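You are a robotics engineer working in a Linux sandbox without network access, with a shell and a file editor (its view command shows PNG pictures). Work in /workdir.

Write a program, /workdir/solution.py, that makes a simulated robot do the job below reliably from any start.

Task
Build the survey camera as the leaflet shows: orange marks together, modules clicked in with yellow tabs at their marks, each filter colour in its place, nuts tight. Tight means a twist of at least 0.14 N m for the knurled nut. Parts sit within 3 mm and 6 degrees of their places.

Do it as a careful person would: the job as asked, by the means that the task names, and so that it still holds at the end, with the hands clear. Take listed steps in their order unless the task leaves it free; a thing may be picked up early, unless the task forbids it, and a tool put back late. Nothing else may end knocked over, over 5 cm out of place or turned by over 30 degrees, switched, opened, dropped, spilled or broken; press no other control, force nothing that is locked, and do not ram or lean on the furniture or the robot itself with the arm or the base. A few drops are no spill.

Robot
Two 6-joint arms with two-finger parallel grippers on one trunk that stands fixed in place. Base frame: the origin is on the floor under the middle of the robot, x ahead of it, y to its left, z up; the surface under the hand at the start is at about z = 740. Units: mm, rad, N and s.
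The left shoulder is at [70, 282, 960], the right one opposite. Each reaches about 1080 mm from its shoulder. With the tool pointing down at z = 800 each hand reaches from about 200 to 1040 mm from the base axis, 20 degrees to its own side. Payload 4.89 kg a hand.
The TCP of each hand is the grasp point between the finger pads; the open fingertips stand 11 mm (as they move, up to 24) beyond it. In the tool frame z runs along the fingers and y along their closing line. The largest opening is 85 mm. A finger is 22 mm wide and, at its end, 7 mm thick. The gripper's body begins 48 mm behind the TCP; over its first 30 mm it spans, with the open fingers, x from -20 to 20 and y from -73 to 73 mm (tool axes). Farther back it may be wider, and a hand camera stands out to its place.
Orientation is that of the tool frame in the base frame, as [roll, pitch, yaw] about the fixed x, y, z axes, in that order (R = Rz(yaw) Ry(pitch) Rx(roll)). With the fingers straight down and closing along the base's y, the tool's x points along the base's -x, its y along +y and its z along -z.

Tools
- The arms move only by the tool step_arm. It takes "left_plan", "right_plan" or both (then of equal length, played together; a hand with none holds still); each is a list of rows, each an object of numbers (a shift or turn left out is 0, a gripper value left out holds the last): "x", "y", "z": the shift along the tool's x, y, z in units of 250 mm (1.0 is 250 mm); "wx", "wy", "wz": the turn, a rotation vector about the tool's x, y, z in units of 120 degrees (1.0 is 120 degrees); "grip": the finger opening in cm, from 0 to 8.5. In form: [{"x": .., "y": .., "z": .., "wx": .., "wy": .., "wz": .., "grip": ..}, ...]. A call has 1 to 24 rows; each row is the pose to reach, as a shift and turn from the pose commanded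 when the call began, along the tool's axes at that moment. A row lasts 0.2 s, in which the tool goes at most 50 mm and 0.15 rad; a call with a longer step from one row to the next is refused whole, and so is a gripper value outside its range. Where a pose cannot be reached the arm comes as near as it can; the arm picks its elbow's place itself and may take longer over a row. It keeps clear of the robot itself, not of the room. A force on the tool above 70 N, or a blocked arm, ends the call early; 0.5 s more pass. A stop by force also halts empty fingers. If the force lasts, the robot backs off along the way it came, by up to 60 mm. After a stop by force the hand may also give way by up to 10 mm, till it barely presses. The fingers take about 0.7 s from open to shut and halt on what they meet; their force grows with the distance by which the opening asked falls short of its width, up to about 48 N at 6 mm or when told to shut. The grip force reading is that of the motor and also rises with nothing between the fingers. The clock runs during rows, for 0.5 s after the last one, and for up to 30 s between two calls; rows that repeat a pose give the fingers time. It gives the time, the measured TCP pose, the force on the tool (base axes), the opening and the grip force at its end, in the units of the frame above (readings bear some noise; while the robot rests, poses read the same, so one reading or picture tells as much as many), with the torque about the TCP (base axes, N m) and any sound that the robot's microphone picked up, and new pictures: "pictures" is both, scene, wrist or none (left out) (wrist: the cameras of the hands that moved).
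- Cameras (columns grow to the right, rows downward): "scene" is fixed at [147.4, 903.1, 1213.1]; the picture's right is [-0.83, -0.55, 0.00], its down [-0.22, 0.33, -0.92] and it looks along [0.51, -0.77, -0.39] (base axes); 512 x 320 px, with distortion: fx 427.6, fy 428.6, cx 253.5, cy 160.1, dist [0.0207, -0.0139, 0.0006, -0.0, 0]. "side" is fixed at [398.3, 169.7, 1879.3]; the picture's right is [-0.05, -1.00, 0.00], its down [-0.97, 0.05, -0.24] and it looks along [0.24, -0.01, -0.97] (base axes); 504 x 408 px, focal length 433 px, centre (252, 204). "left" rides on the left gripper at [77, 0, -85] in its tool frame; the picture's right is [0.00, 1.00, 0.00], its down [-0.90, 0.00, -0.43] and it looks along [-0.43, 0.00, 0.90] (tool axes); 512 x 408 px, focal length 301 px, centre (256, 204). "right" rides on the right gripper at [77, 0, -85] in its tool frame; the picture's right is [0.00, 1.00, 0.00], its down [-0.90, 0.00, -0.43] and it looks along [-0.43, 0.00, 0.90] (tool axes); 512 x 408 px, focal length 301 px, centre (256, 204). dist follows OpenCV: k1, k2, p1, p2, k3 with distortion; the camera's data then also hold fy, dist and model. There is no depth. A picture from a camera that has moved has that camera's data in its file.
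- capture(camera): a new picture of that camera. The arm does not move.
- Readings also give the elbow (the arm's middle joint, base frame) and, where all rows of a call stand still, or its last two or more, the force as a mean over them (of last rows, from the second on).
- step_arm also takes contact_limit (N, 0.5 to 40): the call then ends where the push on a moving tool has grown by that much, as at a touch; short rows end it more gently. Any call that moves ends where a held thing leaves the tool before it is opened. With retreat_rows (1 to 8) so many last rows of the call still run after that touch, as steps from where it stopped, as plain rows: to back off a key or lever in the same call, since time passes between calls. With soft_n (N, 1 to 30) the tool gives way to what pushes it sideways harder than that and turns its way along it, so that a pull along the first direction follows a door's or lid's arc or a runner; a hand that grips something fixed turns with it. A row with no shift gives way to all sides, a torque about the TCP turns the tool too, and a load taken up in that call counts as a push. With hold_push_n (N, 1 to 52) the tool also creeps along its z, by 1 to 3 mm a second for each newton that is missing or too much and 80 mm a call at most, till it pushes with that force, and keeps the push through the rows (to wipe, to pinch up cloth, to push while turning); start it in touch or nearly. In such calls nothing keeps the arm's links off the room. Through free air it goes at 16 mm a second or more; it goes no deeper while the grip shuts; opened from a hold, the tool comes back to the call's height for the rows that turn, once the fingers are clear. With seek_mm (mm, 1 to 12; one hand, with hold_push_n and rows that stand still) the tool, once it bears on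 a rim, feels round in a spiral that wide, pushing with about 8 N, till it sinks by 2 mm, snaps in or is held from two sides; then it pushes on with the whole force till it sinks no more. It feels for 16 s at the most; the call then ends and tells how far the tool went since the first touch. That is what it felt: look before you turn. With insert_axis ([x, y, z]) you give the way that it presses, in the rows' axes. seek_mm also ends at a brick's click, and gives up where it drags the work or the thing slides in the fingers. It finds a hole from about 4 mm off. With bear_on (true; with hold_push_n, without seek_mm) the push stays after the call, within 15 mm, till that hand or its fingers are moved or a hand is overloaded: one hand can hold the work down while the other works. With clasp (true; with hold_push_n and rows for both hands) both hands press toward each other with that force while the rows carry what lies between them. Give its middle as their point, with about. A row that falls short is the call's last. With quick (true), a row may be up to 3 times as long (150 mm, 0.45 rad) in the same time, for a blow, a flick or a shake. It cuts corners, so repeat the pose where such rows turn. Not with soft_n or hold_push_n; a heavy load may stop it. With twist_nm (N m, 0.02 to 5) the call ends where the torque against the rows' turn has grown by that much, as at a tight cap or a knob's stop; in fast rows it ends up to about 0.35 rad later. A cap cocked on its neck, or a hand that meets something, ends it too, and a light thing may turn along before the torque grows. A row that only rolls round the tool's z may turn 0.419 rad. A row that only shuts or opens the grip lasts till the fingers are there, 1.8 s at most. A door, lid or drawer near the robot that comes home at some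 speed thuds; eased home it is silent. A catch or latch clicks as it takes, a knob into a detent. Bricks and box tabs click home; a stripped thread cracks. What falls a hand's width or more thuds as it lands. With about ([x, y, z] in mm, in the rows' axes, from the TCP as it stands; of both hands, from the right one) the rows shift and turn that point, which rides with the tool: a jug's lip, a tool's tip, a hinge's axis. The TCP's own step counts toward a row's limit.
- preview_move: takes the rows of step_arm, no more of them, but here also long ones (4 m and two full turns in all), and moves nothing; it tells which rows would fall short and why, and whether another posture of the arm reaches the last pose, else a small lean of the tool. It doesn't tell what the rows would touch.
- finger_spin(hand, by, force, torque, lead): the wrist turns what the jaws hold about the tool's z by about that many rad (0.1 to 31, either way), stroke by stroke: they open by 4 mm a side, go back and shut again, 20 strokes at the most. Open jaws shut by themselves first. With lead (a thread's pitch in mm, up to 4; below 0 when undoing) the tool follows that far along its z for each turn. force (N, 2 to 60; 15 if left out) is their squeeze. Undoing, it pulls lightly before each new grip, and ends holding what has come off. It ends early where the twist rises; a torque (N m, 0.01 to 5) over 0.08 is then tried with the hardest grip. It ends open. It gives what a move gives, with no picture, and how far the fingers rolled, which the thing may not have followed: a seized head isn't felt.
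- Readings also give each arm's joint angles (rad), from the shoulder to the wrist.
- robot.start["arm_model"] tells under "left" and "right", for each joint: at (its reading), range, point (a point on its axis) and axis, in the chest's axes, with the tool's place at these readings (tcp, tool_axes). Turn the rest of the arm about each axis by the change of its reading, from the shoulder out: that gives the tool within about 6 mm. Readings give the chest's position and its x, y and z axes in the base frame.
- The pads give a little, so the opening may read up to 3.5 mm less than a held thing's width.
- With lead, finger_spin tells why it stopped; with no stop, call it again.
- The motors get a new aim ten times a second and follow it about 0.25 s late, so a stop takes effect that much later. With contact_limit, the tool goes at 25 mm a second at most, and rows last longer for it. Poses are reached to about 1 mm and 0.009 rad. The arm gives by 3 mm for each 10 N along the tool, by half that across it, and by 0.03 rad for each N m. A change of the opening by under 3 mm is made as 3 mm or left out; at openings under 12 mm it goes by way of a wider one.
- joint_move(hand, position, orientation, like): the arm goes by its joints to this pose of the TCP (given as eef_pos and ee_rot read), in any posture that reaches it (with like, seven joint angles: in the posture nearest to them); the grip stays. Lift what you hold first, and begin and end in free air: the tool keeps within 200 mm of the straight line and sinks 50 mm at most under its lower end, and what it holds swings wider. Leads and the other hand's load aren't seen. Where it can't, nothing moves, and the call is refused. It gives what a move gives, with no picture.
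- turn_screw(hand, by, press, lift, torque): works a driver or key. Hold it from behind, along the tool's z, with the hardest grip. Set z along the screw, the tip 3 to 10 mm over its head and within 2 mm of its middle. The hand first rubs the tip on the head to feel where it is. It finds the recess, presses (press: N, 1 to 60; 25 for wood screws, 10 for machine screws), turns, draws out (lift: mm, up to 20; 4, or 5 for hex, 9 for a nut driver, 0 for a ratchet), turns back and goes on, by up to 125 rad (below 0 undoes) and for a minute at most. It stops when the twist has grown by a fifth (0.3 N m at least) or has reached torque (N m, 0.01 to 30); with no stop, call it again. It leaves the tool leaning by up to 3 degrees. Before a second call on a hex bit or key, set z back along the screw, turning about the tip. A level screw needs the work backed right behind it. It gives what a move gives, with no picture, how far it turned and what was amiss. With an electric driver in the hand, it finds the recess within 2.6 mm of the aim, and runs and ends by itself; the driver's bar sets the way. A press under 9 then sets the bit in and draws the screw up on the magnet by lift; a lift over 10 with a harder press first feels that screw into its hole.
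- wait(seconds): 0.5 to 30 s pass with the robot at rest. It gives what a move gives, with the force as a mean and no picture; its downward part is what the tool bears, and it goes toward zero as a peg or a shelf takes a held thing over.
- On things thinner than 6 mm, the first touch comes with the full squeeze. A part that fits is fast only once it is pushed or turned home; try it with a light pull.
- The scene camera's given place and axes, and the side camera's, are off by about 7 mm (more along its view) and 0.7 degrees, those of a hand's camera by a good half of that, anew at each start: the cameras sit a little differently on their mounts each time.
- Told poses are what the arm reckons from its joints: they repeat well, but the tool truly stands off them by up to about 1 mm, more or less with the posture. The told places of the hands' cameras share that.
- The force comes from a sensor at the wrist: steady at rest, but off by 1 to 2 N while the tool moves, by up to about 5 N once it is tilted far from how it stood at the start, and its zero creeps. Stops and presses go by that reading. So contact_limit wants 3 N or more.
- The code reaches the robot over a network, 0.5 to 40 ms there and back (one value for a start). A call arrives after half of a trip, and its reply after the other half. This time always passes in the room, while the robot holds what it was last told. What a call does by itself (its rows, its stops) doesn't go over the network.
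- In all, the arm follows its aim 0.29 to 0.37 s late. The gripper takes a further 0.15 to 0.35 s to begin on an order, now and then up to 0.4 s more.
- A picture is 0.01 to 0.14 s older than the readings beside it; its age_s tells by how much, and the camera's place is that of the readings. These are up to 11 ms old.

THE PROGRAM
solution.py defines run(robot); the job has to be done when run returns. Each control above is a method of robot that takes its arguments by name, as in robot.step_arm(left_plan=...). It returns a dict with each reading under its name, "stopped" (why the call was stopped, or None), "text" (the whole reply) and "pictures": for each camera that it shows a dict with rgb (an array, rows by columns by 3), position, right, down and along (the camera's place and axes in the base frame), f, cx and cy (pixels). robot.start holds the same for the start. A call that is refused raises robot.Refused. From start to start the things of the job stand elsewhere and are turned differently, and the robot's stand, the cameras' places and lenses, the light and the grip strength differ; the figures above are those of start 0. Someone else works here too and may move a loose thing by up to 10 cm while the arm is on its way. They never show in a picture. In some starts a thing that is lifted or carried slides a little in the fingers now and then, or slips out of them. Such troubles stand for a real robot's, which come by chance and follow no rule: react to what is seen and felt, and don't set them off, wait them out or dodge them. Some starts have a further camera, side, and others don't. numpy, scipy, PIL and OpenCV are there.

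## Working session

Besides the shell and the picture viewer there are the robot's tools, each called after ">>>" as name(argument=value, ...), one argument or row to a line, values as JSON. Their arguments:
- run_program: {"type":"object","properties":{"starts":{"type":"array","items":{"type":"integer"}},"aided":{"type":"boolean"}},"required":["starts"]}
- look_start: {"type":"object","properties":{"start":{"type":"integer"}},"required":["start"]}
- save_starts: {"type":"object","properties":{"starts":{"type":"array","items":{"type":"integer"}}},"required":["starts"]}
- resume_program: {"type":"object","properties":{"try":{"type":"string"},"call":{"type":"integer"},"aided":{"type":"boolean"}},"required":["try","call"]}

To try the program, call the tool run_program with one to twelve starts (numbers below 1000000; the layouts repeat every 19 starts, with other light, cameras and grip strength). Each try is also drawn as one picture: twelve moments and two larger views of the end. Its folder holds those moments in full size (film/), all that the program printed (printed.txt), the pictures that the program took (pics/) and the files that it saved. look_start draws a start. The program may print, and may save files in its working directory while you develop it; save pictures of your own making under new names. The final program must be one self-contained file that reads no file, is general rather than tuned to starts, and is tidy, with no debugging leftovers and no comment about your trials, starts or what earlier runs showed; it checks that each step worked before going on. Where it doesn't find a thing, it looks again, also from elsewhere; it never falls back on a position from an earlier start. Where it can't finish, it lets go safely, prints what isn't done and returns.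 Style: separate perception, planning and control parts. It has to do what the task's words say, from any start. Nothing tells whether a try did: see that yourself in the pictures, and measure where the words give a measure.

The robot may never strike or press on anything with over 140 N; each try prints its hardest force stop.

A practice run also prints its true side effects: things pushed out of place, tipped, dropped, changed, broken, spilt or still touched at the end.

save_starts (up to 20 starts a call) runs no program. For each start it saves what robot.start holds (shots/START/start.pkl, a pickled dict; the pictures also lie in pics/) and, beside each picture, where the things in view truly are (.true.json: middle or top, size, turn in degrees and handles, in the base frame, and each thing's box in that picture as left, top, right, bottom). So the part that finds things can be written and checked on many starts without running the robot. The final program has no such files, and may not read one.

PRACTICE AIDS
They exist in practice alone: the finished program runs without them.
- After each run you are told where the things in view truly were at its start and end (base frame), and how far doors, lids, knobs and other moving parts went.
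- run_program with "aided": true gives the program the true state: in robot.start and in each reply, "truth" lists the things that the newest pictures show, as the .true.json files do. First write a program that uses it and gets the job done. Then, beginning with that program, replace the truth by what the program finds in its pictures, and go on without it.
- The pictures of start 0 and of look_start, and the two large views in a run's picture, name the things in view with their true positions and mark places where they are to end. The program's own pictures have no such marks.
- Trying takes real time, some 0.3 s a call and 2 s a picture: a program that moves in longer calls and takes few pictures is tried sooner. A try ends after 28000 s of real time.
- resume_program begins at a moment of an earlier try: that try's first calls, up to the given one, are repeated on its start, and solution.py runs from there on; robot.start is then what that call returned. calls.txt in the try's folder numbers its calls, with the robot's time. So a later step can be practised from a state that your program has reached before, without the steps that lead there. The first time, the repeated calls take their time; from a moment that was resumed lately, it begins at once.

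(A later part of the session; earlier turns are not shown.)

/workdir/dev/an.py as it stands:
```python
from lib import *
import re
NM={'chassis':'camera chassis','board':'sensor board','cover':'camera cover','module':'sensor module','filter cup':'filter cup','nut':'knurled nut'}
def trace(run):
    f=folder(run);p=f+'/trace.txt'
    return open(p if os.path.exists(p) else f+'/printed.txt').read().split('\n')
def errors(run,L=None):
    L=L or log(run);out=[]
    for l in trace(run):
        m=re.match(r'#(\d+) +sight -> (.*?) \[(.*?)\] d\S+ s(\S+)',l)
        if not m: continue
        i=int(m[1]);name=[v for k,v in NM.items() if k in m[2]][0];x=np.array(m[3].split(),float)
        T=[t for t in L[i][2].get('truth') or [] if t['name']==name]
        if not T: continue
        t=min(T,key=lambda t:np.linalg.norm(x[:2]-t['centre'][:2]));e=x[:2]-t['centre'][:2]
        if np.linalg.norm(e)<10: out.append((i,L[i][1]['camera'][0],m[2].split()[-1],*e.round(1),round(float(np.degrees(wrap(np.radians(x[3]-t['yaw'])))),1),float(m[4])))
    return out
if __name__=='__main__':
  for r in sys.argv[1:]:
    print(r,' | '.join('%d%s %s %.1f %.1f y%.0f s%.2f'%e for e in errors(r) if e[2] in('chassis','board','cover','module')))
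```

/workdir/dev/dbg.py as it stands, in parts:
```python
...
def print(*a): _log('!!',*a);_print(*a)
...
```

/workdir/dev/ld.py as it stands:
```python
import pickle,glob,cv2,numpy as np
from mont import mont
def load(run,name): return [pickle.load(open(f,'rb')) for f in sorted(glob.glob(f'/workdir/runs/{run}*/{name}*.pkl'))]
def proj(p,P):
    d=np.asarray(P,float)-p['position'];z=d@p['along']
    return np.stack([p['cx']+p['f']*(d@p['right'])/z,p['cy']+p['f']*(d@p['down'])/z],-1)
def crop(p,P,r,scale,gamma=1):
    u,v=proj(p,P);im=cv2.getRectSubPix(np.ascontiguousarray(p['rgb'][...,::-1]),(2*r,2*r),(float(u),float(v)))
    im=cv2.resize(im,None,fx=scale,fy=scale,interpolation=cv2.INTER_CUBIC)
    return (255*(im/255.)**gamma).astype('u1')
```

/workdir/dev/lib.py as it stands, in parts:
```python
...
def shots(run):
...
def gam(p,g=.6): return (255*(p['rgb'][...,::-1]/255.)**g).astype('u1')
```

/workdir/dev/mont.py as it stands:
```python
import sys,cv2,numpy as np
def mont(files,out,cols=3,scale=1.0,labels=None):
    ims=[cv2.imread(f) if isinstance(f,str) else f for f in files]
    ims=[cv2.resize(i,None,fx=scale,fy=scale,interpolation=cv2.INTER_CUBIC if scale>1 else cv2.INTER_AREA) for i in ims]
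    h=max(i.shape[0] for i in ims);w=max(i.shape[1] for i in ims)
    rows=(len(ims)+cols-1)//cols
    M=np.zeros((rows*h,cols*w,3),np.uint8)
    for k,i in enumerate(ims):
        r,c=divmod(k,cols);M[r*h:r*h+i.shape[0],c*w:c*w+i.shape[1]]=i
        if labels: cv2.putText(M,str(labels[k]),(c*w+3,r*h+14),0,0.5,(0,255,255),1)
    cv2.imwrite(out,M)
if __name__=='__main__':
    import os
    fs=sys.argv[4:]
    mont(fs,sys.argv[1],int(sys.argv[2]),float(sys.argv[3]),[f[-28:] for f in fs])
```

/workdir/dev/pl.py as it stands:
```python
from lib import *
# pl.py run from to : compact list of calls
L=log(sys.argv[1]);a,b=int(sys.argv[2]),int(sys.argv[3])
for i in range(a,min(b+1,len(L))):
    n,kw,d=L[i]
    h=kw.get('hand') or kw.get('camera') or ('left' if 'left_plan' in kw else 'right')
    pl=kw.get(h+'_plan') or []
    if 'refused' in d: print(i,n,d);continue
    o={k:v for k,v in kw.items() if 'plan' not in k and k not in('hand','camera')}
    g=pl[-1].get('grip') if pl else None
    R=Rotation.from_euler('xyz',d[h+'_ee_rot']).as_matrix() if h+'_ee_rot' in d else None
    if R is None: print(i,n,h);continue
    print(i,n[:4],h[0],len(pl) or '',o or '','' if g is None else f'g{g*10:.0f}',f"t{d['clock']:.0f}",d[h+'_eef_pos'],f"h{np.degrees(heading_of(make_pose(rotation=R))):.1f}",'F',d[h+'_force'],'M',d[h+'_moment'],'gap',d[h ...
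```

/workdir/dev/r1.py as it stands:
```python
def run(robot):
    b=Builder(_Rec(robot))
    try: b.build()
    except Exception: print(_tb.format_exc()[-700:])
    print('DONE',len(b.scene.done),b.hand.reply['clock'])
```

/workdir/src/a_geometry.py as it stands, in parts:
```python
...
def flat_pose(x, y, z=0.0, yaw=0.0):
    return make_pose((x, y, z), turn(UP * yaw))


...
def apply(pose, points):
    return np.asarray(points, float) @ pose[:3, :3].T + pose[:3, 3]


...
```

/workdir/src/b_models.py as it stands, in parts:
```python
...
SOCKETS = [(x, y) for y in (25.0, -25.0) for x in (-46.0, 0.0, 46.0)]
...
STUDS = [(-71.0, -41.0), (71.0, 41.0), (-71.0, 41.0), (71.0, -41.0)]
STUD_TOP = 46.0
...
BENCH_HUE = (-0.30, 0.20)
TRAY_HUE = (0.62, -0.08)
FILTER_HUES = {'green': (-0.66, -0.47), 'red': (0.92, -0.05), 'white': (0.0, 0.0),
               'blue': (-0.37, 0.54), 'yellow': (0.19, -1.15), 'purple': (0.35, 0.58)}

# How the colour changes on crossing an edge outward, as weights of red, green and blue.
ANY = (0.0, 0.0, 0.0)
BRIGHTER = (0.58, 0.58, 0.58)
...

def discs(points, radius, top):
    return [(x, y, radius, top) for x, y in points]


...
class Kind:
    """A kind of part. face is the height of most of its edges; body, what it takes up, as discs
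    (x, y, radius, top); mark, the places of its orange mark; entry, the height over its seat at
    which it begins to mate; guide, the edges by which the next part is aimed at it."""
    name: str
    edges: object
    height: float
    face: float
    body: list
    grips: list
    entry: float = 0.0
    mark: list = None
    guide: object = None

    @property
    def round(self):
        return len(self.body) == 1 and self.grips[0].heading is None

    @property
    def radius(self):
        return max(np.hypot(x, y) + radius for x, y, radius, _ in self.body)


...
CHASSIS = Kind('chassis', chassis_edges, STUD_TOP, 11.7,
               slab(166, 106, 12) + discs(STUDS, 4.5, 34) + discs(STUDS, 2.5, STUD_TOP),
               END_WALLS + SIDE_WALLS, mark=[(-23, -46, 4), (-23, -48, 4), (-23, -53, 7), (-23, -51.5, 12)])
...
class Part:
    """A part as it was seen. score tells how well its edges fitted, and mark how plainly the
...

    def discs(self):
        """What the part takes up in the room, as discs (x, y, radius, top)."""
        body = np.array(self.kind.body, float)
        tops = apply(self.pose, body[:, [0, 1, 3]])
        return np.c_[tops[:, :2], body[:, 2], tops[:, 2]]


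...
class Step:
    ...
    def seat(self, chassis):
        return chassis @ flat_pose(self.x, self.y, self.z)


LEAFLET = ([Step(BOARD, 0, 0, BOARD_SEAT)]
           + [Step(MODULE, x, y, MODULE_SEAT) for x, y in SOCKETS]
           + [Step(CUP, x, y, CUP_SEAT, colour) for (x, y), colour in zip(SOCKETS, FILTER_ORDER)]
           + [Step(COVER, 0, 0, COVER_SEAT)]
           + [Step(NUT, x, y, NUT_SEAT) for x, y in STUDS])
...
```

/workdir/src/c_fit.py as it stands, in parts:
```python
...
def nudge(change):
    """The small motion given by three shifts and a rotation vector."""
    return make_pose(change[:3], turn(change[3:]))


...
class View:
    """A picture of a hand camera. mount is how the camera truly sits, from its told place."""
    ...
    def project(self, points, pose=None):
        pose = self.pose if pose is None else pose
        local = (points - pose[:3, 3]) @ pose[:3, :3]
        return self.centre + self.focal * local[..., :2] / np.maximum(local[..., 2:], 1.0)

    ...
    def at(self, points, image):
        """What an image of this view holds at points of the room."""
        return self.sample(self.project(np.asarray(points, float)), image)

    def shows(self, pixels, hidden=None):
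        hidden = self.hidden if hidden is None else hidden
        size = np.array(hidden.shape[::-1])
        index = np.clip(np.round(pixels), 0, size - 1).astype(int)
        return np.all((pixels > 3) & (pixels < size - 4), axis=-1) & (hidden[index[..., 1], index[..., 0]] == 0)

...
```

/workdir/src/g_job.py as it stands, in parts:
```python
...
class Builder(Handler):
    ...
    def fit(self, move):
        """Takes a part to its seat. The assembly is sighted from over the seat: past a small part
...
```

```bash
cd /workdir/dev; cat > nutv.py <<'E'
from an import *
import subprocess
r,k=sys.argv[1],int(sys.argv[2]);tr=trace(r)
i=[j for j,l in enumerate(tr) if re.search(r'fit . nut',l)]
i=[j for j in i if any('insert' in l for l in tr[j:j+6])][k]
a=int(next(l for l in tr[i:] if 'press' in l).split()[0][1:]);b=int(next(l for l in tr[i:] if 'tighten' in l).split()[0][1:])
print('==',r,k,flush=True);subprocess.run(f'W=0 python3 pl.py {r} {a-2} {b+1} | sed -E "s/\\{{.by.*\\}}//; s/step . //; s/.hold_push_n.: /P/"',shell=True)
E
python3 nutv.py 14_29 2; python3 nutv.py 14_29 3; python3 nutv.py 14_31 3;python3 nutv.py 14_34 0
```

```text
== 14_29 2
523 2   t1117 [786.9, 172.9, 816.3] h70.2 F [-0.8, 0.3, -0.7] M [-0.02, -0.11, 0.02] gap 17.2 42.4  
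524 8 {'contact_limit': 4.0}  t1119 [787.0, 173.7, 812.6] h70.2 F [-0.6, -0.2, -0.2] M [0.07, -0.05, 0.03] gap 17.2 43.5  
525 3 {P6.0}  t1120 [786.9, 173.9, 812.4] h70.2 F [-3.2, 1.1, 6.9] M [0.04, 0.0, 0.03] gap 17.2 42.8  
526 3 {P4.0}  t1121 [786.7, 174.1, 812.1] h70.2 F [-1.2, 0.5, 3.1] M [0.07, 0.08, 0.03] gap 17.2 42.9  
527 3 {P10.0, 'seek_mm': 4}  t1138 [789.6, 173.6, 807.8] h69.8 F [1.0, 6.8, 6.1] M [0.13, 0.17, -0.05] gap 16.1 42.9  
528 fing l    t1199 [790.0, 172.9, 805.9] h-160.3 F [-0.2, 0.3, -0.3] M [-0.02, -0.03, 0.02] gap 25.3 0.0  
529 24   t1204 [789.1, 173.0, 806.4] h2.3 F [-0.1, -0.4, -0.8] M [0.07, -0.01, 0.01] gap 25.3 0.0  
530 10   t1207 [789.2, 172.8, 805.6] h70.1 F [-0.9, 0.0, -1.0] M [0.0, -0.13, 0.02] gap 25.3 0.0  
531 fing l    t1271 [790.4, 173.9, 803.3] h-160.1 F [-0.4, -0.1, -0.5] M [0.02, -0.05, 0.03] gap 25.3 0.1  
532 24   t1277 [790.8, 174.1, 803.3] h2.5 F [-0.7, 0.6, -1.0] M [-0.07, -0.09, 0.01] gap 25.3 0.1  
533 10   t1279 [790.6, 174.1, 803.4] h70.0 F [-0.5, 0.0, 0.0] M [0.02, -0.07, 0.02] gap 25.3 0.0  
534 fing l    t1294 [789.8, 173.7, 803.2] h-26.0 F [0.6, 0.4, -1.0] M [-0.05, 0.08, 0.0] gap 25.3 0.1  
535 14   t1298 [789.9, 173.8, 803.2] h69.9 F [-0.5, -0.2, -0.6] M [0.04, -0.06, 0.02] gap 25.3 0.0  
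536 1  g0 t1299 [789.9, 173.7, 803.3] h69.8 F [-1.2, -0.1, -0.1] M [0.03, -0.24, -0.04] gap 16.7 42.6  
537 3 {P18.0}  t1301 [789.9, 173.8, 803.3] h69.8 F [-6.5, 1.1, 19.3] M [0.12, 0.07, -0.07] gap 16.7 42.9  
538 24 {'twist_nm': 0.31049450009919066}  t1308 [789.9, 173.9, 801.4] h41.3 F [0.2, -0.7, 0.7] M [0.14, -0.01, -0.01] gap 16.5 42.8  
539 1  g30 t1309 [789.9, 173.9, 801.3] h41.3 F [-0.2, -1.0, -0.2] M [0.16, -0.03, 0.03] gap 29.9 0.0  
== 14_29 3
554 11 {'contact_limit': 6.0}  t1333 [756.9, 11.9, 816.9] h62.9 F [-0.6, 0.0, -0.7] M [0.02, -0.09, 0.03] gap 17.2 42.7  
555 8 {'contact_limit': 4.0}  t1335 [756.8, 11.8, 812.8] h62.9 F [0.0, -0.4, -0.2] M [0.11, 0.01, 0.02] gap 17.2 43.1  
556 3 {P6.0}  t1336 [757.1, 12.1, 812.4] h62.9 F [-1.2, 1.4, 6.5] M [0.12, 0.04, 0.03] gap 17.2 42.9  
557 3 {P4.0}  t1337 [757.1, 12.2, 812.3] h63.0 F [0.1, 2.2, 3.6] M [0.12, -0.02, 0.03] gap 17.2 42.8  
558 3 {P10.0, 'seek_mm': 4}  t1354 [760.9, 17.7, 808.4] h63.1 F [-1.6, 9.8, 9.3] M [0.13, -0.04, 0.03] gap 17.2 42.4  
559 fing l    t1418 [759.3, 16.1, 805.5] h-166.9 F [-0.3, 0.1, -0.8] M [0.02, -0.03, 0.02] gap 26.0 0.0  
560 24   t1424 [759.8, 16.1, 806.1] h-4.7 F [-0.4, 0.1, -0.2] M [0.01, -0.05, 0.03] gap 26.0 0.1  
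561 10   t1427 [759.5, 16.0, 805.9] h63.1 F [-0.7, -0.2, -0.3] M [0.06, -0.09, 0.0] gap 26.0 0.0  
562 fing l    t1497 [759.0, 16.5, 804.0] h-6.3 F [-0.6, 0.7, -0.2] M [-0.06, -0.09, 0.03] gap 26.8 0.1  
563 11   t1500 [759.5, 16.4, 804.3] h63.4 F [-0.2, 0.0, -0.3] M [0.03, -0.03, 0.03] gap 26.8 0.0  
564 1  g0 t1502 [759.4, 16.4, 804.2] h63.5 F [-1.5, 0.7, -0.1] M [-0.08, -0.18, 0.06] gap 16.7 43.1  
565 3 {P18.0}  t1503 [759.4, 16.4, 804.2] h63.6 F [-5.9, 3.0, 18.7] M [0.06, 0.07, 0.09] gap 16.7 43.0  
566 24 {'twist_nm': 0.16052871701827393}  t1504 [759.4, 16.5, 804.2] h63.3 F [-1.4, -0.1, 1.2] M [0.13, -0.12, -0.01] gap 16.7 42.7  
567 1  g30 t1505 [759.4, 16.5, 804.2] h63.3 F [-0.7, 0.1, -0.4] M [0.01, -0.1, 0.02] gap 30.8 0.1  
== 14_31 3
461 2   t1192 [731.3, 20.2, 816.7] h94.9 F [0.9, 0.1, 0.1] M [-0.04, 0.14, 0.0] gap 17.2 44.1  
462 8 {'contact_limit': 4.0}  t1193 [732.1, 20.1, 812.3] h94.9 F [2.4, 0.3, 0.7] M [-0.06, 0.11, 0.0] gap 17.2 43.5  
463 3 {P6.0}  t1194 [732.3, 19.9, 811.9] h94.9 F [2.8, 0.0, 5.0] M [-0.04, 0.04, 0.0] gap 17.2 43.6  
464 3 {P4.0}  t1196 [732.4, 19.9, 811.8] h94.9 F [2.9, 0.3, 3.5] M [-0.05, 0.03, 0.0] gap 17.2 44.1  
465 3 {P10.0, 'seek_mm': 4}  t1213 [731.1, 20.2, 808.0] h95.0 F [3.0, -7.8, 8.3] M [-0.22, 0.2, -0.03] gap 16.0 43.6  
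466 fing r    t1280 [731.2, 20.0, 805.2] h-124.6 F [0.7, 0.4, -0.3] M [-0.08, 0.12, -0.02] gap 25.4 0.1  
467 24   t1286 [731.3, 20.3, 805.5] h35.0 F [0.5, 0.5, -0.2] M [-0.08, 0.07, -0.01] gap 25.4 0.0  
468 9   t1288 [731.2, 20.3, 805.4] h94.9 F [1.3, 1.0, 0.1] M [-0.15, 0.2, -0.01] gap 25.4 0.0  
469 fing r    t1362 [732.0, 20.2, 801.6] h14.7 F [1.1, 0.5, 0.0] M [-0.08, 0.17, -0.01] gap 25.0 0.1  
470 12   t1365 [732.0, 20.4, 801.9] h95.1 F [0.9, 0.1, -0.1] M [-0.04, 0.12, -0.01] gap 25.0 0.1  
471 1  g0 t1366 [732.0, 20.4, 801.8] h95.1 F [2.0, 0.9, 0.0] M [-0.12, 0.26, -0.02] gap 16.0 44.4  
472 3 {P18.0}  t1367 [731.9, 20.4, 801.8] h95.0 F [-4.1, -2.5, 19.2] M [-0.16, 0.27, -0.06] gap 16.0 43.4  
473 24 {'twist_nm': 0.26801027926013266}  t1373 [732.3, 20.8, 800.8] h74.2 F [1.3, 0.1, 1.6] M [-0.02, 0.25, -0.11] gap 16.0 43.5  
474 1  g30 t1374 [732.3, 20.8, 800.7] h74.7 F [1.2, -0.1, 0.1] M [0.0, 0.16, -0.02] gap 30.0 0.1  
== 14_34 0
398 2   t597 [683.2, 34.5, 817.5] h120.8 F [-0.9, 0.5, 0.4] M [-0.08, -0.15, 0.0] gap 17.1 42.5  
399 8 {'contact_limit': 4.0}  t599 [683.7, 34.7, 809.8] h120.6 F [0.0, -0.3, 1.4] M [0.1, -0.11, -0.1] gap 16.5 42.8  
400 3 {P6.0}  t600 [683.7, 34.7, 809.8] h120.6 F [-1.9, -1.3, 7.6] M [0.02, -0.02, -0.11] gap 16.5 42.2  
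401 fing r    t612 [683.6, 34.7, 809.7] h113.5 F [-1.0, 0.0, 0.4] M [0.0, -0.17, 0.0] gap 25.2 0.1  
402 2   t612 [683.7, 34.7, 809.6] h121.0 F [-0.8, -0.1, 0.2] M [0.03, -0.11, 0.02] gap 25.2 0.0  
403 1  g0 t614 [683.7, 34.7, 809.7] h121.0 F [-0.8, -0.1, 0.5] M [0.03, -0.11, 0.0] gap 16.8 43.2  
404 3 {P18.0}  t615 [683.8, 34.7, 808.9] h120.7 F [-4.8, -3.0, 17.1] M [0.01, 0.0, -0.14] gap 16.5 42.4  
405 24 {'twist_nm': 0.37980404927489214}  t621 [684.1, 34.9, 808.1] h79.7 F [-3.9, -3.5, 14.7] M [0.09, 0.05, 0.04] gap 15.9 42.5  
406 1  g26 t622 [684.1, 34.9, 808.1] h79.7 F [-0.4, -1.1, 0.7] M [0.16, -0.09, 0.02] gap 26.1 0.0  
407 7   t624 [683.4, 34.6, 800.2] h120.8 F [-1.0, -0.6, 1.2] M [0.1, -0.16, 0.0] gap 26.1 0.1  
408 1  g0 t626 [683.5, 34.7, 800.6] h120.8 F [-1.1, -0.8, 0.9] M [0.14, -0.15, 0.0] gap 15.9 43.0  
409 3 {P26.0}  t627 [683.5, 34.8, 800.5] h120.8 F [-7.2, -4.8, 24.3] M [0.03, 0.03, 0.01] gap 15.9 43.2  
410 24 {'twist_nm': 0.2104002837517888}  t633 [683.9, 34.9, 800.4] h79.7 F [-7.3, -5.4, 26.4] M [0.07, 0.18, 0.13] gap 15.9 43.2  
411 1  g26 t636 [683.8, 35.0, 800.7] h79.7 F [-1.2, 0.0, 1.4] M [0.09, -0.1, 0.01] gap 25.5 0.0  
412 7   t638 [683.8, 37.3, 800.1] h120.8 F [-5.4, 4.6, 23.7] M [-0.08, 0.01, -0.02] gap 24.0 2.3  
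413 1  g0 t639 [683.0, 36.1, 800.7] h120.8 F [-7.2, 1.0, 24.6] M [-0.28, -0.04, -0.04] gap 15.9 42.9  
414 3 {P34.0}  t640 [683.0, 36.1, 800.7] h120.8 F [-9.7, -0.6, 33.8] M [-0.32, 0.01, -0.04] gap 15.9 43.3  
415 24 {'twist_nm': 0.2401588618465694}  t644 [683.3, 36.7, 800.5] h107.0 F [-3.3, -0.7, 3.6] M [0.07, -0.25, -0.04] gap 15.9 42.9  
416 1  g30 t646 [684.2, 37.0, 799.7] h107.0 F [-0.5, -0.6, 1.2] M [0.03, -0.16, -0.01] gap 30.0 0.3  
```

```bash
cd /workdir/dev; f() { grep -B$2 -A$3 -m$4 -E "$5" ../runs/014_start$1/trace.txt | sed -E 's/ M \[[^]]*\]//; s/ +/ /g; s/ None//; s/stopped in row . \(.* hand\)//' | cut -c1-150; echo; }; f 29 9 0 2 "did not go in"; f 33 9 0 2 "did not go in"; f 33 5 0 1 "nut is not"; grep begin ../runs/014_start33/trace.txt | grep -o "('nut[^)]*)"; f 36 5 6 1 "met some"; python3 slides.py 14_28 14_29 14_30 14_31 14_32 14_33 14_34 14_35 14_36 14_37
```

```text
#86 t152 fit L module [679.31 345.93 748. -2.8 ] -> module at (0, 25) cost 9 tilt 0 w14.0 gaps 27.0 27.0
#88 sight -> module [679.66 347.28 748. -4.86] d1.4 s0.91 m0.39
#93 grip -> gap 14.1
#97 sight -> chassis [758.5 97.48 740. -78.89] d0.4 s0.76 m0.66
#97 t169 insert seat z 750.0
#105 press -> (10.0,) {} z 754.9 F [-2.3, 0.9, 10.8] gap 14.1
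#106 press -> (4.0,) {} z 755.0 F [-1.6, 0.8, 3.7] gap 14.1
#107 press -> (10.0,) {'seek_mm': 4} z 754.9 F [2.8, -0.4, 7.4] gap 14.1
#108 press -> (4.0,) {} z 755.0 F [3.4, -1.2, 3.7] gap 14.1
!! the module at (0, 25) did not go in
--
#342 press -> (10.0,) {} z 754.2 F [-2.0, -0.5, 11.2] gap 31.7
#344 t561 confirm 
#345 confirm -> [760.19 96.87 740. -78.14 0. ] s0.70
#345 t561 fit L yellow filter cup [650.72 -2.98 740. -30. ] -> yellow filter cup at (0, -25) cost 17 tilt 0 w31.5 gaps 44.5 44.5
#348 sight -> yellow filter cup [650.8 -2.16 740. 0. ] d0.8 s0.97 m1.00
#352 grip -> gap 31.2
#356 sight -> chassis [760.13 96.58 740. -78.13] d0.3 s0.83 m0.71
#356 t581 insert seat z 754.0
#366 press -> (10.0,) {} z 751.4 F [-5.0, 0.5, 10.3] gap 30.8
!! the yellow filter cup at (0, -25) did not go in

#199 t378 fit L module [760.29 120.6 740.1 58.54] -> module at (-46, -25) cost 44 tilt 0 w14.0 gaps 27.0 27.0
#201 sight -> module [760.19 119.66 740.1 59.49] d1.0 s0.84 m0.45
#205 grip -> gap 13.9
#209 sight -> chassis [ 790.71 -2.25 740.1 -175.57] d0.6 s0.81 m0.60
#209 t396 insert seat z 750.1
#218 press -> (10.0,) {} z 754.1 F [-1.7, 1.3, 9.7] gap 13.9
#219 press -> (4.0,) {} z 754.1 F [-1.0, 1.0, 4.7] gap 13.9
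#220 press -> (10.0,) {'seek_mm': 4} z 754.1 F [3.9, -0.4, 8.4] gap 13.9
#221 press -> (4.0,) {} z 754.1 F [3.8, -0.1, 3.0] gap 13.9
!! the module at (-46, -25) did not go in
--
#291 t562 fit L module [824.22 210.3 748.1 2.21] -> module at (0, -25) cost 14 tilt 0 w14.0 gaps 27.0 27.0
#293 sight -> module [823.97 211.5 748.1 0.64] d1.2 s0.93 m0.48
#296 grip -> gap 13.9
#301 sight -> chassis [ 790.81 -4.55 740.1 -173.43] d0.3 s0.71 m0.66
#301 t581 insert seat z 750.1
#307 press -> (10.0,) {} z 757.3 F [-0.8, 3.1, 9.1] gap 13.9
#308 press -> (4.0,) {} z 757.4 F [-0.3, 1.2, 4.0] gap 13.9
#309 press -> (10.0,) {'seek_mm': 4} z 757.2 F [3.9, 5.4, 8.3] gap 13.9
#310 press -> (4.0,) {} z 757.3 F [1.2, 3.3, 3.4] gap 13.9
!! the module at (0, -25) did not go in

#614 press -> (18.0,) {} z 776.6 F [-4.1, -1.9, 17.8] gap 17.3
#615 tighten -> () {} z 776.4 F [1.0, 0.2, 3.1] gap 17.3 : the torque grew by the amount asked; the commanded pose is now the measured one
#617 t1541 confirm 
#618 confirm -> [ 790.84 -4.24 740.1 -174.62 0. ] s0.96
#618 t1541 relocate L nut [783.75 -72.82 740.1 -90. ] -> [ 700. -116. 740.1 -30. ] cost 35 tilt 0 w17.2 gaps 30.2 30.2
!! the nut is not where it was

('nut', 750, -17)
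('nut', 701, 93)
('nut', 817, 78)
('nut', 802, -23)
#52 t88 fit L board [911.46 141.26 748. 88.15] -> board at (0, 0) cost 32 tilt 0 w48.0 gaps 61.0 61.0
#55 sight -> chassis [782.98 -28.44 740.15 -0.91] d0.5 s0.93 m0.36
#57 sight -> board [910.83 141.04 748. 88.31] d0.7 s0.86 m0.64
#60 grip -> gap 48.0
#62 t108 insert seat z 748.1
!! the board at (0, 0) met something on its way down
!! the board slipped from the fingers
#67 fall look
#69 fall look
#71 fall look
#73 fall look
#93 sight -> chassis [783.14 -28.41 740.15 -0.9 ] d0.6 s0.85 m0.30

14_28 13 []
14_29 15 ['#97 module [-0.1  0.2  2.4 -1.2  0. ]', '#216 module [1.5 0.3 0.1 0.  1. ]']
14_30 13 []
14_31 13 ['#74 module [ 1.6  0.3 -0.4 -0.   0. ]', '#193 module [-1.7 -0.6 -0.5 -0.5  0. ]']
14_32 13 []
14_33 15 ['#263 SLIP', '#301 module [ 0.6 -0.1  4.1  0.   0. ]', '#384 cup [-0.2  0.1 -0.3  4.8  0. ]', '#409 cup [ 0.2  0.3 -1.9  0.7  0. ]']
14_34 13 []
14_35 13 []
14_36 0 ['#64 SLIP']
14_37 13 ['#492 SLIP']
```

```bash
cd /workdir/dev; grep -E "relocate . nut" ../runs/014_start33/trace.txt | cut -c1-130; python3 - <<'E'
from lib import *
ims=[];lab=[]
S=shots('14_33');ks=[k for k in S if 618<k<632][:4];ims+=[gam(S[k][1],.7) for k in ks];lab+=ks
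ks=[k for k in S if 263<k<273][:2];ims+=[gam(S[k][1],.7) for k in ks];lab+=ks
S=shots('14_37');ks=[k for k in S if 492<k<502][:2];ims+=[gam(S[k][1],.7) for k in ks];lab+=ks
S=shots('14_36');ks=[67];ims+=[gam(S[k][1],.7) for k in ks];lab+=ks
mont(ims,'/workdir/v/a.png',3,1,lab)
E
python3 pl.py 14_36 62 65 | cut -c1-200;python3 pl.py 14_33 261 263 | cut -c1-200; python3 pl.py 14_37 490 492 | cut -c1-200
```

```text
#41 t72 relocate R nut [750.49 -17.28 740.1   15.  ] -> [700.  136.  740.1  30. ] cost 1 tilt 0 w17.2 gaps 30.2 30.2
#54 t102 relocate L nut [816.8   78.25 740.1  -15.  ] -> [700.  178.  740.1 -15. ] cost 0 tilt 0 w17.2 gaps 30.2 30.2
#68 t132 relocate L nut [801.94 -23.29 740.1  -15.  ] -> [784.  -74.  740.1 -75. ] cost 5 tilt 0 w17.2 gaps 30.2 30.2
#618 t1541 relocate L nut [783.75 -72.82 740.1  -90.  ] -> [ 700.  -116.   740.1  -30. ] cost 35 tilt 0 w17.2 gaps 30.2 30.2
62 step l 6   t108 [910.5, 140.9, 839.0] h-1.6 F [-0.4, -0.6, -1.0] M [0.11, -0.04, -0.02] gap 48.0 42.3  
63 step l 14   t112 [782.8, -28.2, 839.1] h-91.2 F [0.1, -0.3, -0.3] M [0.02, 0.05, -0.03] gap 48.0 41.7  
64 step l 11 {'contact_limit': 6.0}  t113 [782.9, -28.1, 810.5] h-91.1 F [-0.4, -0.9, -0.1] M [0.12, -0.04, 0.01] gap 29.9 1.3  stopped in row 6 (left hand): the held thing left the tool; the comman
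65 step l 6   t115 [782.6, -27.9, 872.6] h-91.1 F [-0.5, -0.5, -0.3] M [0.07, -0.05, -0.02] gap 0.0 28.0  
261 capture left
262 step l 6   t512 [788.5, 452.3, 836.1] h-26.9 F [0.1, -0.1, 0.6] M [0.0, 0.02, -0.02] gap 13.9 51.4  
263 step l 19   t516 [787.3, 50.2, 845.1] h88.0 F [-0.3, 0.3, 1.2] M [-0.05, -0.04, -0.01] gap 0.0 41.2  stopped in row 17 (left hand): the held thing left the tool; the comma
490 capture right
491 step r 6   t1080 [625.7, 16.8, 829.1] h29.9 F [1.5, 0.0, -0.1] M [0.0, 0.22, -0.01] gap 16.9 39.0  
492 step r 12   t1082 [673.2, 8.7, 839.4] h49.1 F [0.2, -0.1, 0.6] M [0.0, 0.02, 0.01] gap 0.0 29.6  stopped in row 4 (right hand): the held thing left the tool; the comma
```

View /workdir/v/a.png

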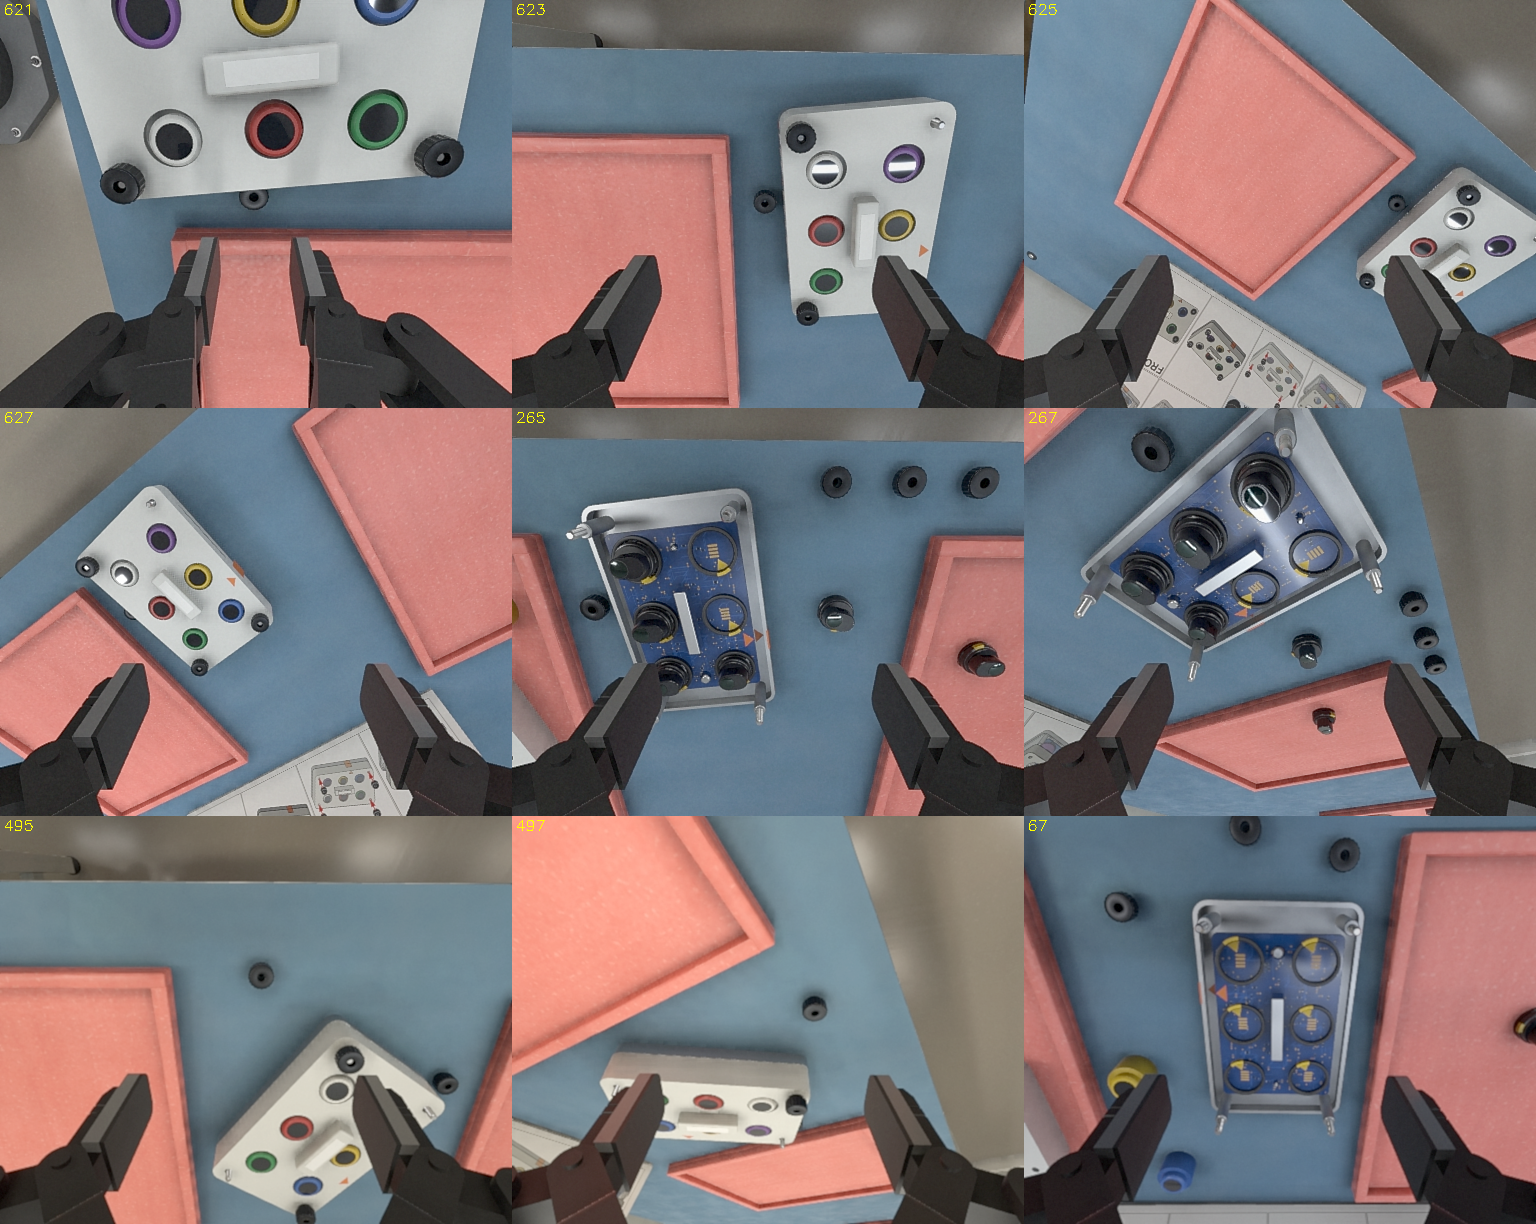

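```bash
cd /workdir; git init -q 2>/dev/null; cp -r src /tmp/src_014; python3 - <<'E'
p='src/b_models.py';s=open(p).read()
def rep(a,b):
    global s
    assert s.count(a)==1,a
    s=s.replace(a,b)
rep('''def discs(points, radius, top):
''','''def block(length, width, corner, low, high, paint, x=0.0, y=0.0):
    """An upright solid with round corners or, with no paint, a hollow in the blocks before it."""
    return length, width, corner, low, high, paint, x, y


def pegs(places, radius, low, high, paint):
    return [block(2 * radius, 2 * radius, radius, low, high, paint, x, y) for x, y in places]


MIDDLE = [(0, 0)]
BLOCKS = {
    'chassis': [block(166, 106, 10, 0, 12, 'white'), block(160, 100, 7, 4, 12, None)]
    + pegs(STUDS, 4.5, 4, 34, 'dark') + pegs(STUDS, 2.5, 34, STUD_TOP, 'white'),
    'board': [block(128, 86, 4, 0, 2, 'board'), block(48, 8, 0, 2, 13.5, 'white')]
    + pegs(SOCKETS, 16, 2, 6, 'dark') + pegs(SOCKETS, 13.3, 2, 6, None),
    'cover': [block(166, 106, 10, 0, 25, 'white'), block(50, 14.5, 2, 25, 37, 'white')] + pegs(SOCKETS, 13, 0, 25, None),
    'module': pegs(MIDDLE, 12.6, 0, 8, 'dark') + [block(13.1, 20.8, 6.5, 8, 20, 'dark')],
    'filter cup': pegs(MIDDLE, 15.8, 0, 18, 'own') + pegs(MIDDLE, 12.8, 18, 24, 'own') + pegs(MIDDLE, 8.4, 23, 24, 'dark'),
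    'nut': pegs(MIDDLE, 7.5, 0, 12, 'dark') + pegs(MIDDLE, 8.7, 2, 11, 'dark'),
}


@functools.lru_cache(maxsize=None)
def skin_of(name, colour):
    """A part's surface as faces of 1 mm cubes, in no order: points, normals and paints."""
    low = np.array([-85, -55, -1]) + 0.5
    x, y, z = np.meshgrid(*(np.arange(count) + first for count, first in zip((170, 110, 48), low)),
                          indexing='ij', sparse=True)
    solid = np.full((170, 110, 48), -1)
    for length, width, corner, foot, top, paint, mid_x, mid_y in BLOCKS[name]:
        beyond = np.hypot(np.maximum(abs(x - mid_x) - length / 2 + corner, 0),
                          np.maximum(abs(y - mid_y) - width / 2 + corner, 0))
        number = list(PAINTS).index(colour if paint == 'own' else paint) if paint else -1
        solid[(beyond <= corner) & (z > foot) & (z < top)] = number
    faces = []
    for axis, sign in itertools.product(range(3), (1, -1)):
        cells = np.argwhere((solid >= 0) & (np.roll(solid, -sign, axis) < 0))
        normals = np.tile(sign * np.eye(3)[axis], (len(cells), 1))
        faces.append(np.c_[low + cells + normals / 2, normals, solid[tuple(cells.T)]])
    faces = np.random.default_rng(0).permutation(np.vstack(faces))
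    return faces[:, :3], faces[:, 3:6], faces[:, 6].astype(int)


def discs(points, radius, top):
''')
rep('''
# How the colour changes''','''# Every paint in the scene: its hue, how far that varies, and its least and greatest brightness.
PAINTS = {'bench': (BENCH_HUE, 0.09, -0.7, 0.6), 'tray': (TRAY_HUE, 0.12, -0.5, 1.2),
          'dark': ((0.0, 0.0), 0.16, -9.0, -0.3), 'board': ((-0.55, 0.6), 0.2, -1.2, 0.0),
          **{name: (hue, 0.1 if name == 'white' else 0.2, -0.1 if name == 'white' else -0.9, 1.5)
             for name, hue in FILTER_HUES.items()}}

# How the colour changes''')
rep('''    def discs(self):
''','''    @property
    def skin(self):
        return skin_of(self.kind.name, self.colour)

    def discs(self):
''')
open(p,'w').write(s)
E
cat > dev/pal.py <<'E'
from an import *
# tones of each paint, from confirm pictures
acc={}
def mounts(r):
    M={}
    for l,h in zip([l for l in trace(r) if 'calibrate' in l],('right','left')):
        x=np.array(re.search(r'\[(.*)\]',l)[1].split(),float);M[h]=nudge(np.r_[x[:3],x[3:]/1000])
    return M
def confirms(r):
    done=[];cur=None
    for l in trace(r):
        m=re.match(r'#(\d+) t\d+ fit.*-> (.*) cost',l)
        if m: cur=next(st for st in LEAFLET if st.name==m[2])
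        m=re.match(r'#(\d+) +confirm -> \[(.*?)\]',l)
        if m:
            x=np.array(m[2].split(),float);done=done+[cur];yield int(m[1]),flat_pose(*x[:3],np.radians(x[3])),done
if __name__=='__main__':
  for r in sys.argv[1:]:
    S=shots(r);M=mounts(r)
    for i,A,done in confirms(r):
        h,p,g=S[i];v=View(p,g,M[h]);parts=[Part(CHASSIS,A)]+[Part(s.kind,s.seat(A),colour=s.colour) for s in done]
        P=np.vstack([apply(q.pose,q.skin[0]) for q in parts]);C=np.concatenate([q.skin[2] for q in parts]);K=np.concatenate([[q.kind.name]*len(q.skin[2]) for q in parts])
        px=v.project(P);ok=v.shows(px);P,C,K,px=P[ok],C[ok],K[ok],px[ok].round().astype(int);d=np.linalg.norm(P-v.eye,axis=1)
        Z=np.full((408,512),1e4,np.float32);np.minimum.at(Z,(px[:,1],px[:,0]),d);Z=cv2.erode(Z,np.ones((7,7)));vis=d<Z[px[:,1],px[:,0]]+2.5
        for k in set(K):
            for c in set(C[K==k]):
                m=vis&(K==k)&(C==c)
                if m.sum()>30: acc.setdefault((k,list(PAINTS)[c]),[]).append(v.tones[px[m,1],px[m,0]][:300])
        acc.setdefault(('-','bench'),[]).append(v.tones[v.bench>0][::300]);acc.setdefault(('-','tray'),[]).append(v.tones[v.tray>0][::100])
  for k in sorted(acc):
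    a=np.vstack(acc[k]);print(k,*[np.percentile(a[:,j],[10,50,90]).round(2) for j in range(3)])
E
cd dev; python3 pal.py 14_28 14_30 14_33 14_37 13_26
```

```text
('-', 'bench') [-0.32 -0.3  -0.27] [0.18 0.2  0.21] [-0.23  0.    0.08]
('-', 'tray') [0.56 0.62 0.69] [-0.09 -0.07 -0.05] [-0.24  0.34  0.42]
(np.str_('board'), 'board') [-0.53 -0.2  -0.05] [0.14 0.39 0.62] [-0.77 -0.34  0.2 ]
(np.str_('board'), 'dark') [-0.22 -0.07  0.07] [-0.18  0.17  0.41] [-1.33 -0.72 -0.15]
(np.str_('board'), 'white') [-0.1  -0.04 -0.  ] [0.01 0.05 0.24] [-0.47  0.49  0.9 ]
(np.str_('chassis'), 'dark') [-0.1  -0.04 -0.  ] [0.02 0.06 0.14] [-0.44 -0.08  0.34]
(np.str_('chassis'), 'white') [-0.08 -0.04 -0.01] [0.01 0.04 0.08] [-0.23  0.3   0.63]
(np.str_('cover'), 'white') [-0.03 -0.01  0.  ] [-0.02 -0.    0.01] [0.39 0.62 0.7 ]
(np.str_('filter cup'), 'blue') [-0.45 -0.31 -0.06] [0.12 0.49 0.58] [-0.66 -0.2   0.08]
(np.str_('filter cup'), 'dark') [-0.22 -0.05  0.01] [-0.01  0.07  0.26] [-1.55 -0.89 -0.19]
(np.str_('filter cup'), 'green') [-0.85 -0.59 -0.13] [-0.52 -0.38 -0.07] [-0.85 -0.34  0.01]
(np.str_('filter cup'), 'purple') [0.04 0.29 0.42] [0.11 0.52 0.68] [-0.61 -0.19  0.09]
(np.str_('filter cup'), 'red') [0.11 0.75 1.05] [-0.07 -0.01  0.06] [-0.77 -0.3   0.07]
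(np.str_('filter cup'), 'white') [-0.02 -0.01  0.01] [-0.04 -0.01  0.01] [-0.11  0.35  0.61]
(np.str_('filter cup'), 'yellow') [0.04 0.15 0.21] [-1.21 -0.74 -0.13] [-0.52  0.01  0.29]
(np.str_('module'), 'dark') [-0.16 -0.03  0.06] [-0.02  0.07  0.21] [-1.76 -1.08 -0.43]
(np.str_('nut'), 'dark') [-0.1  -0.05 -0.01] [0.   0.07 0.13] [-1.36 -1.   -0.29]
```

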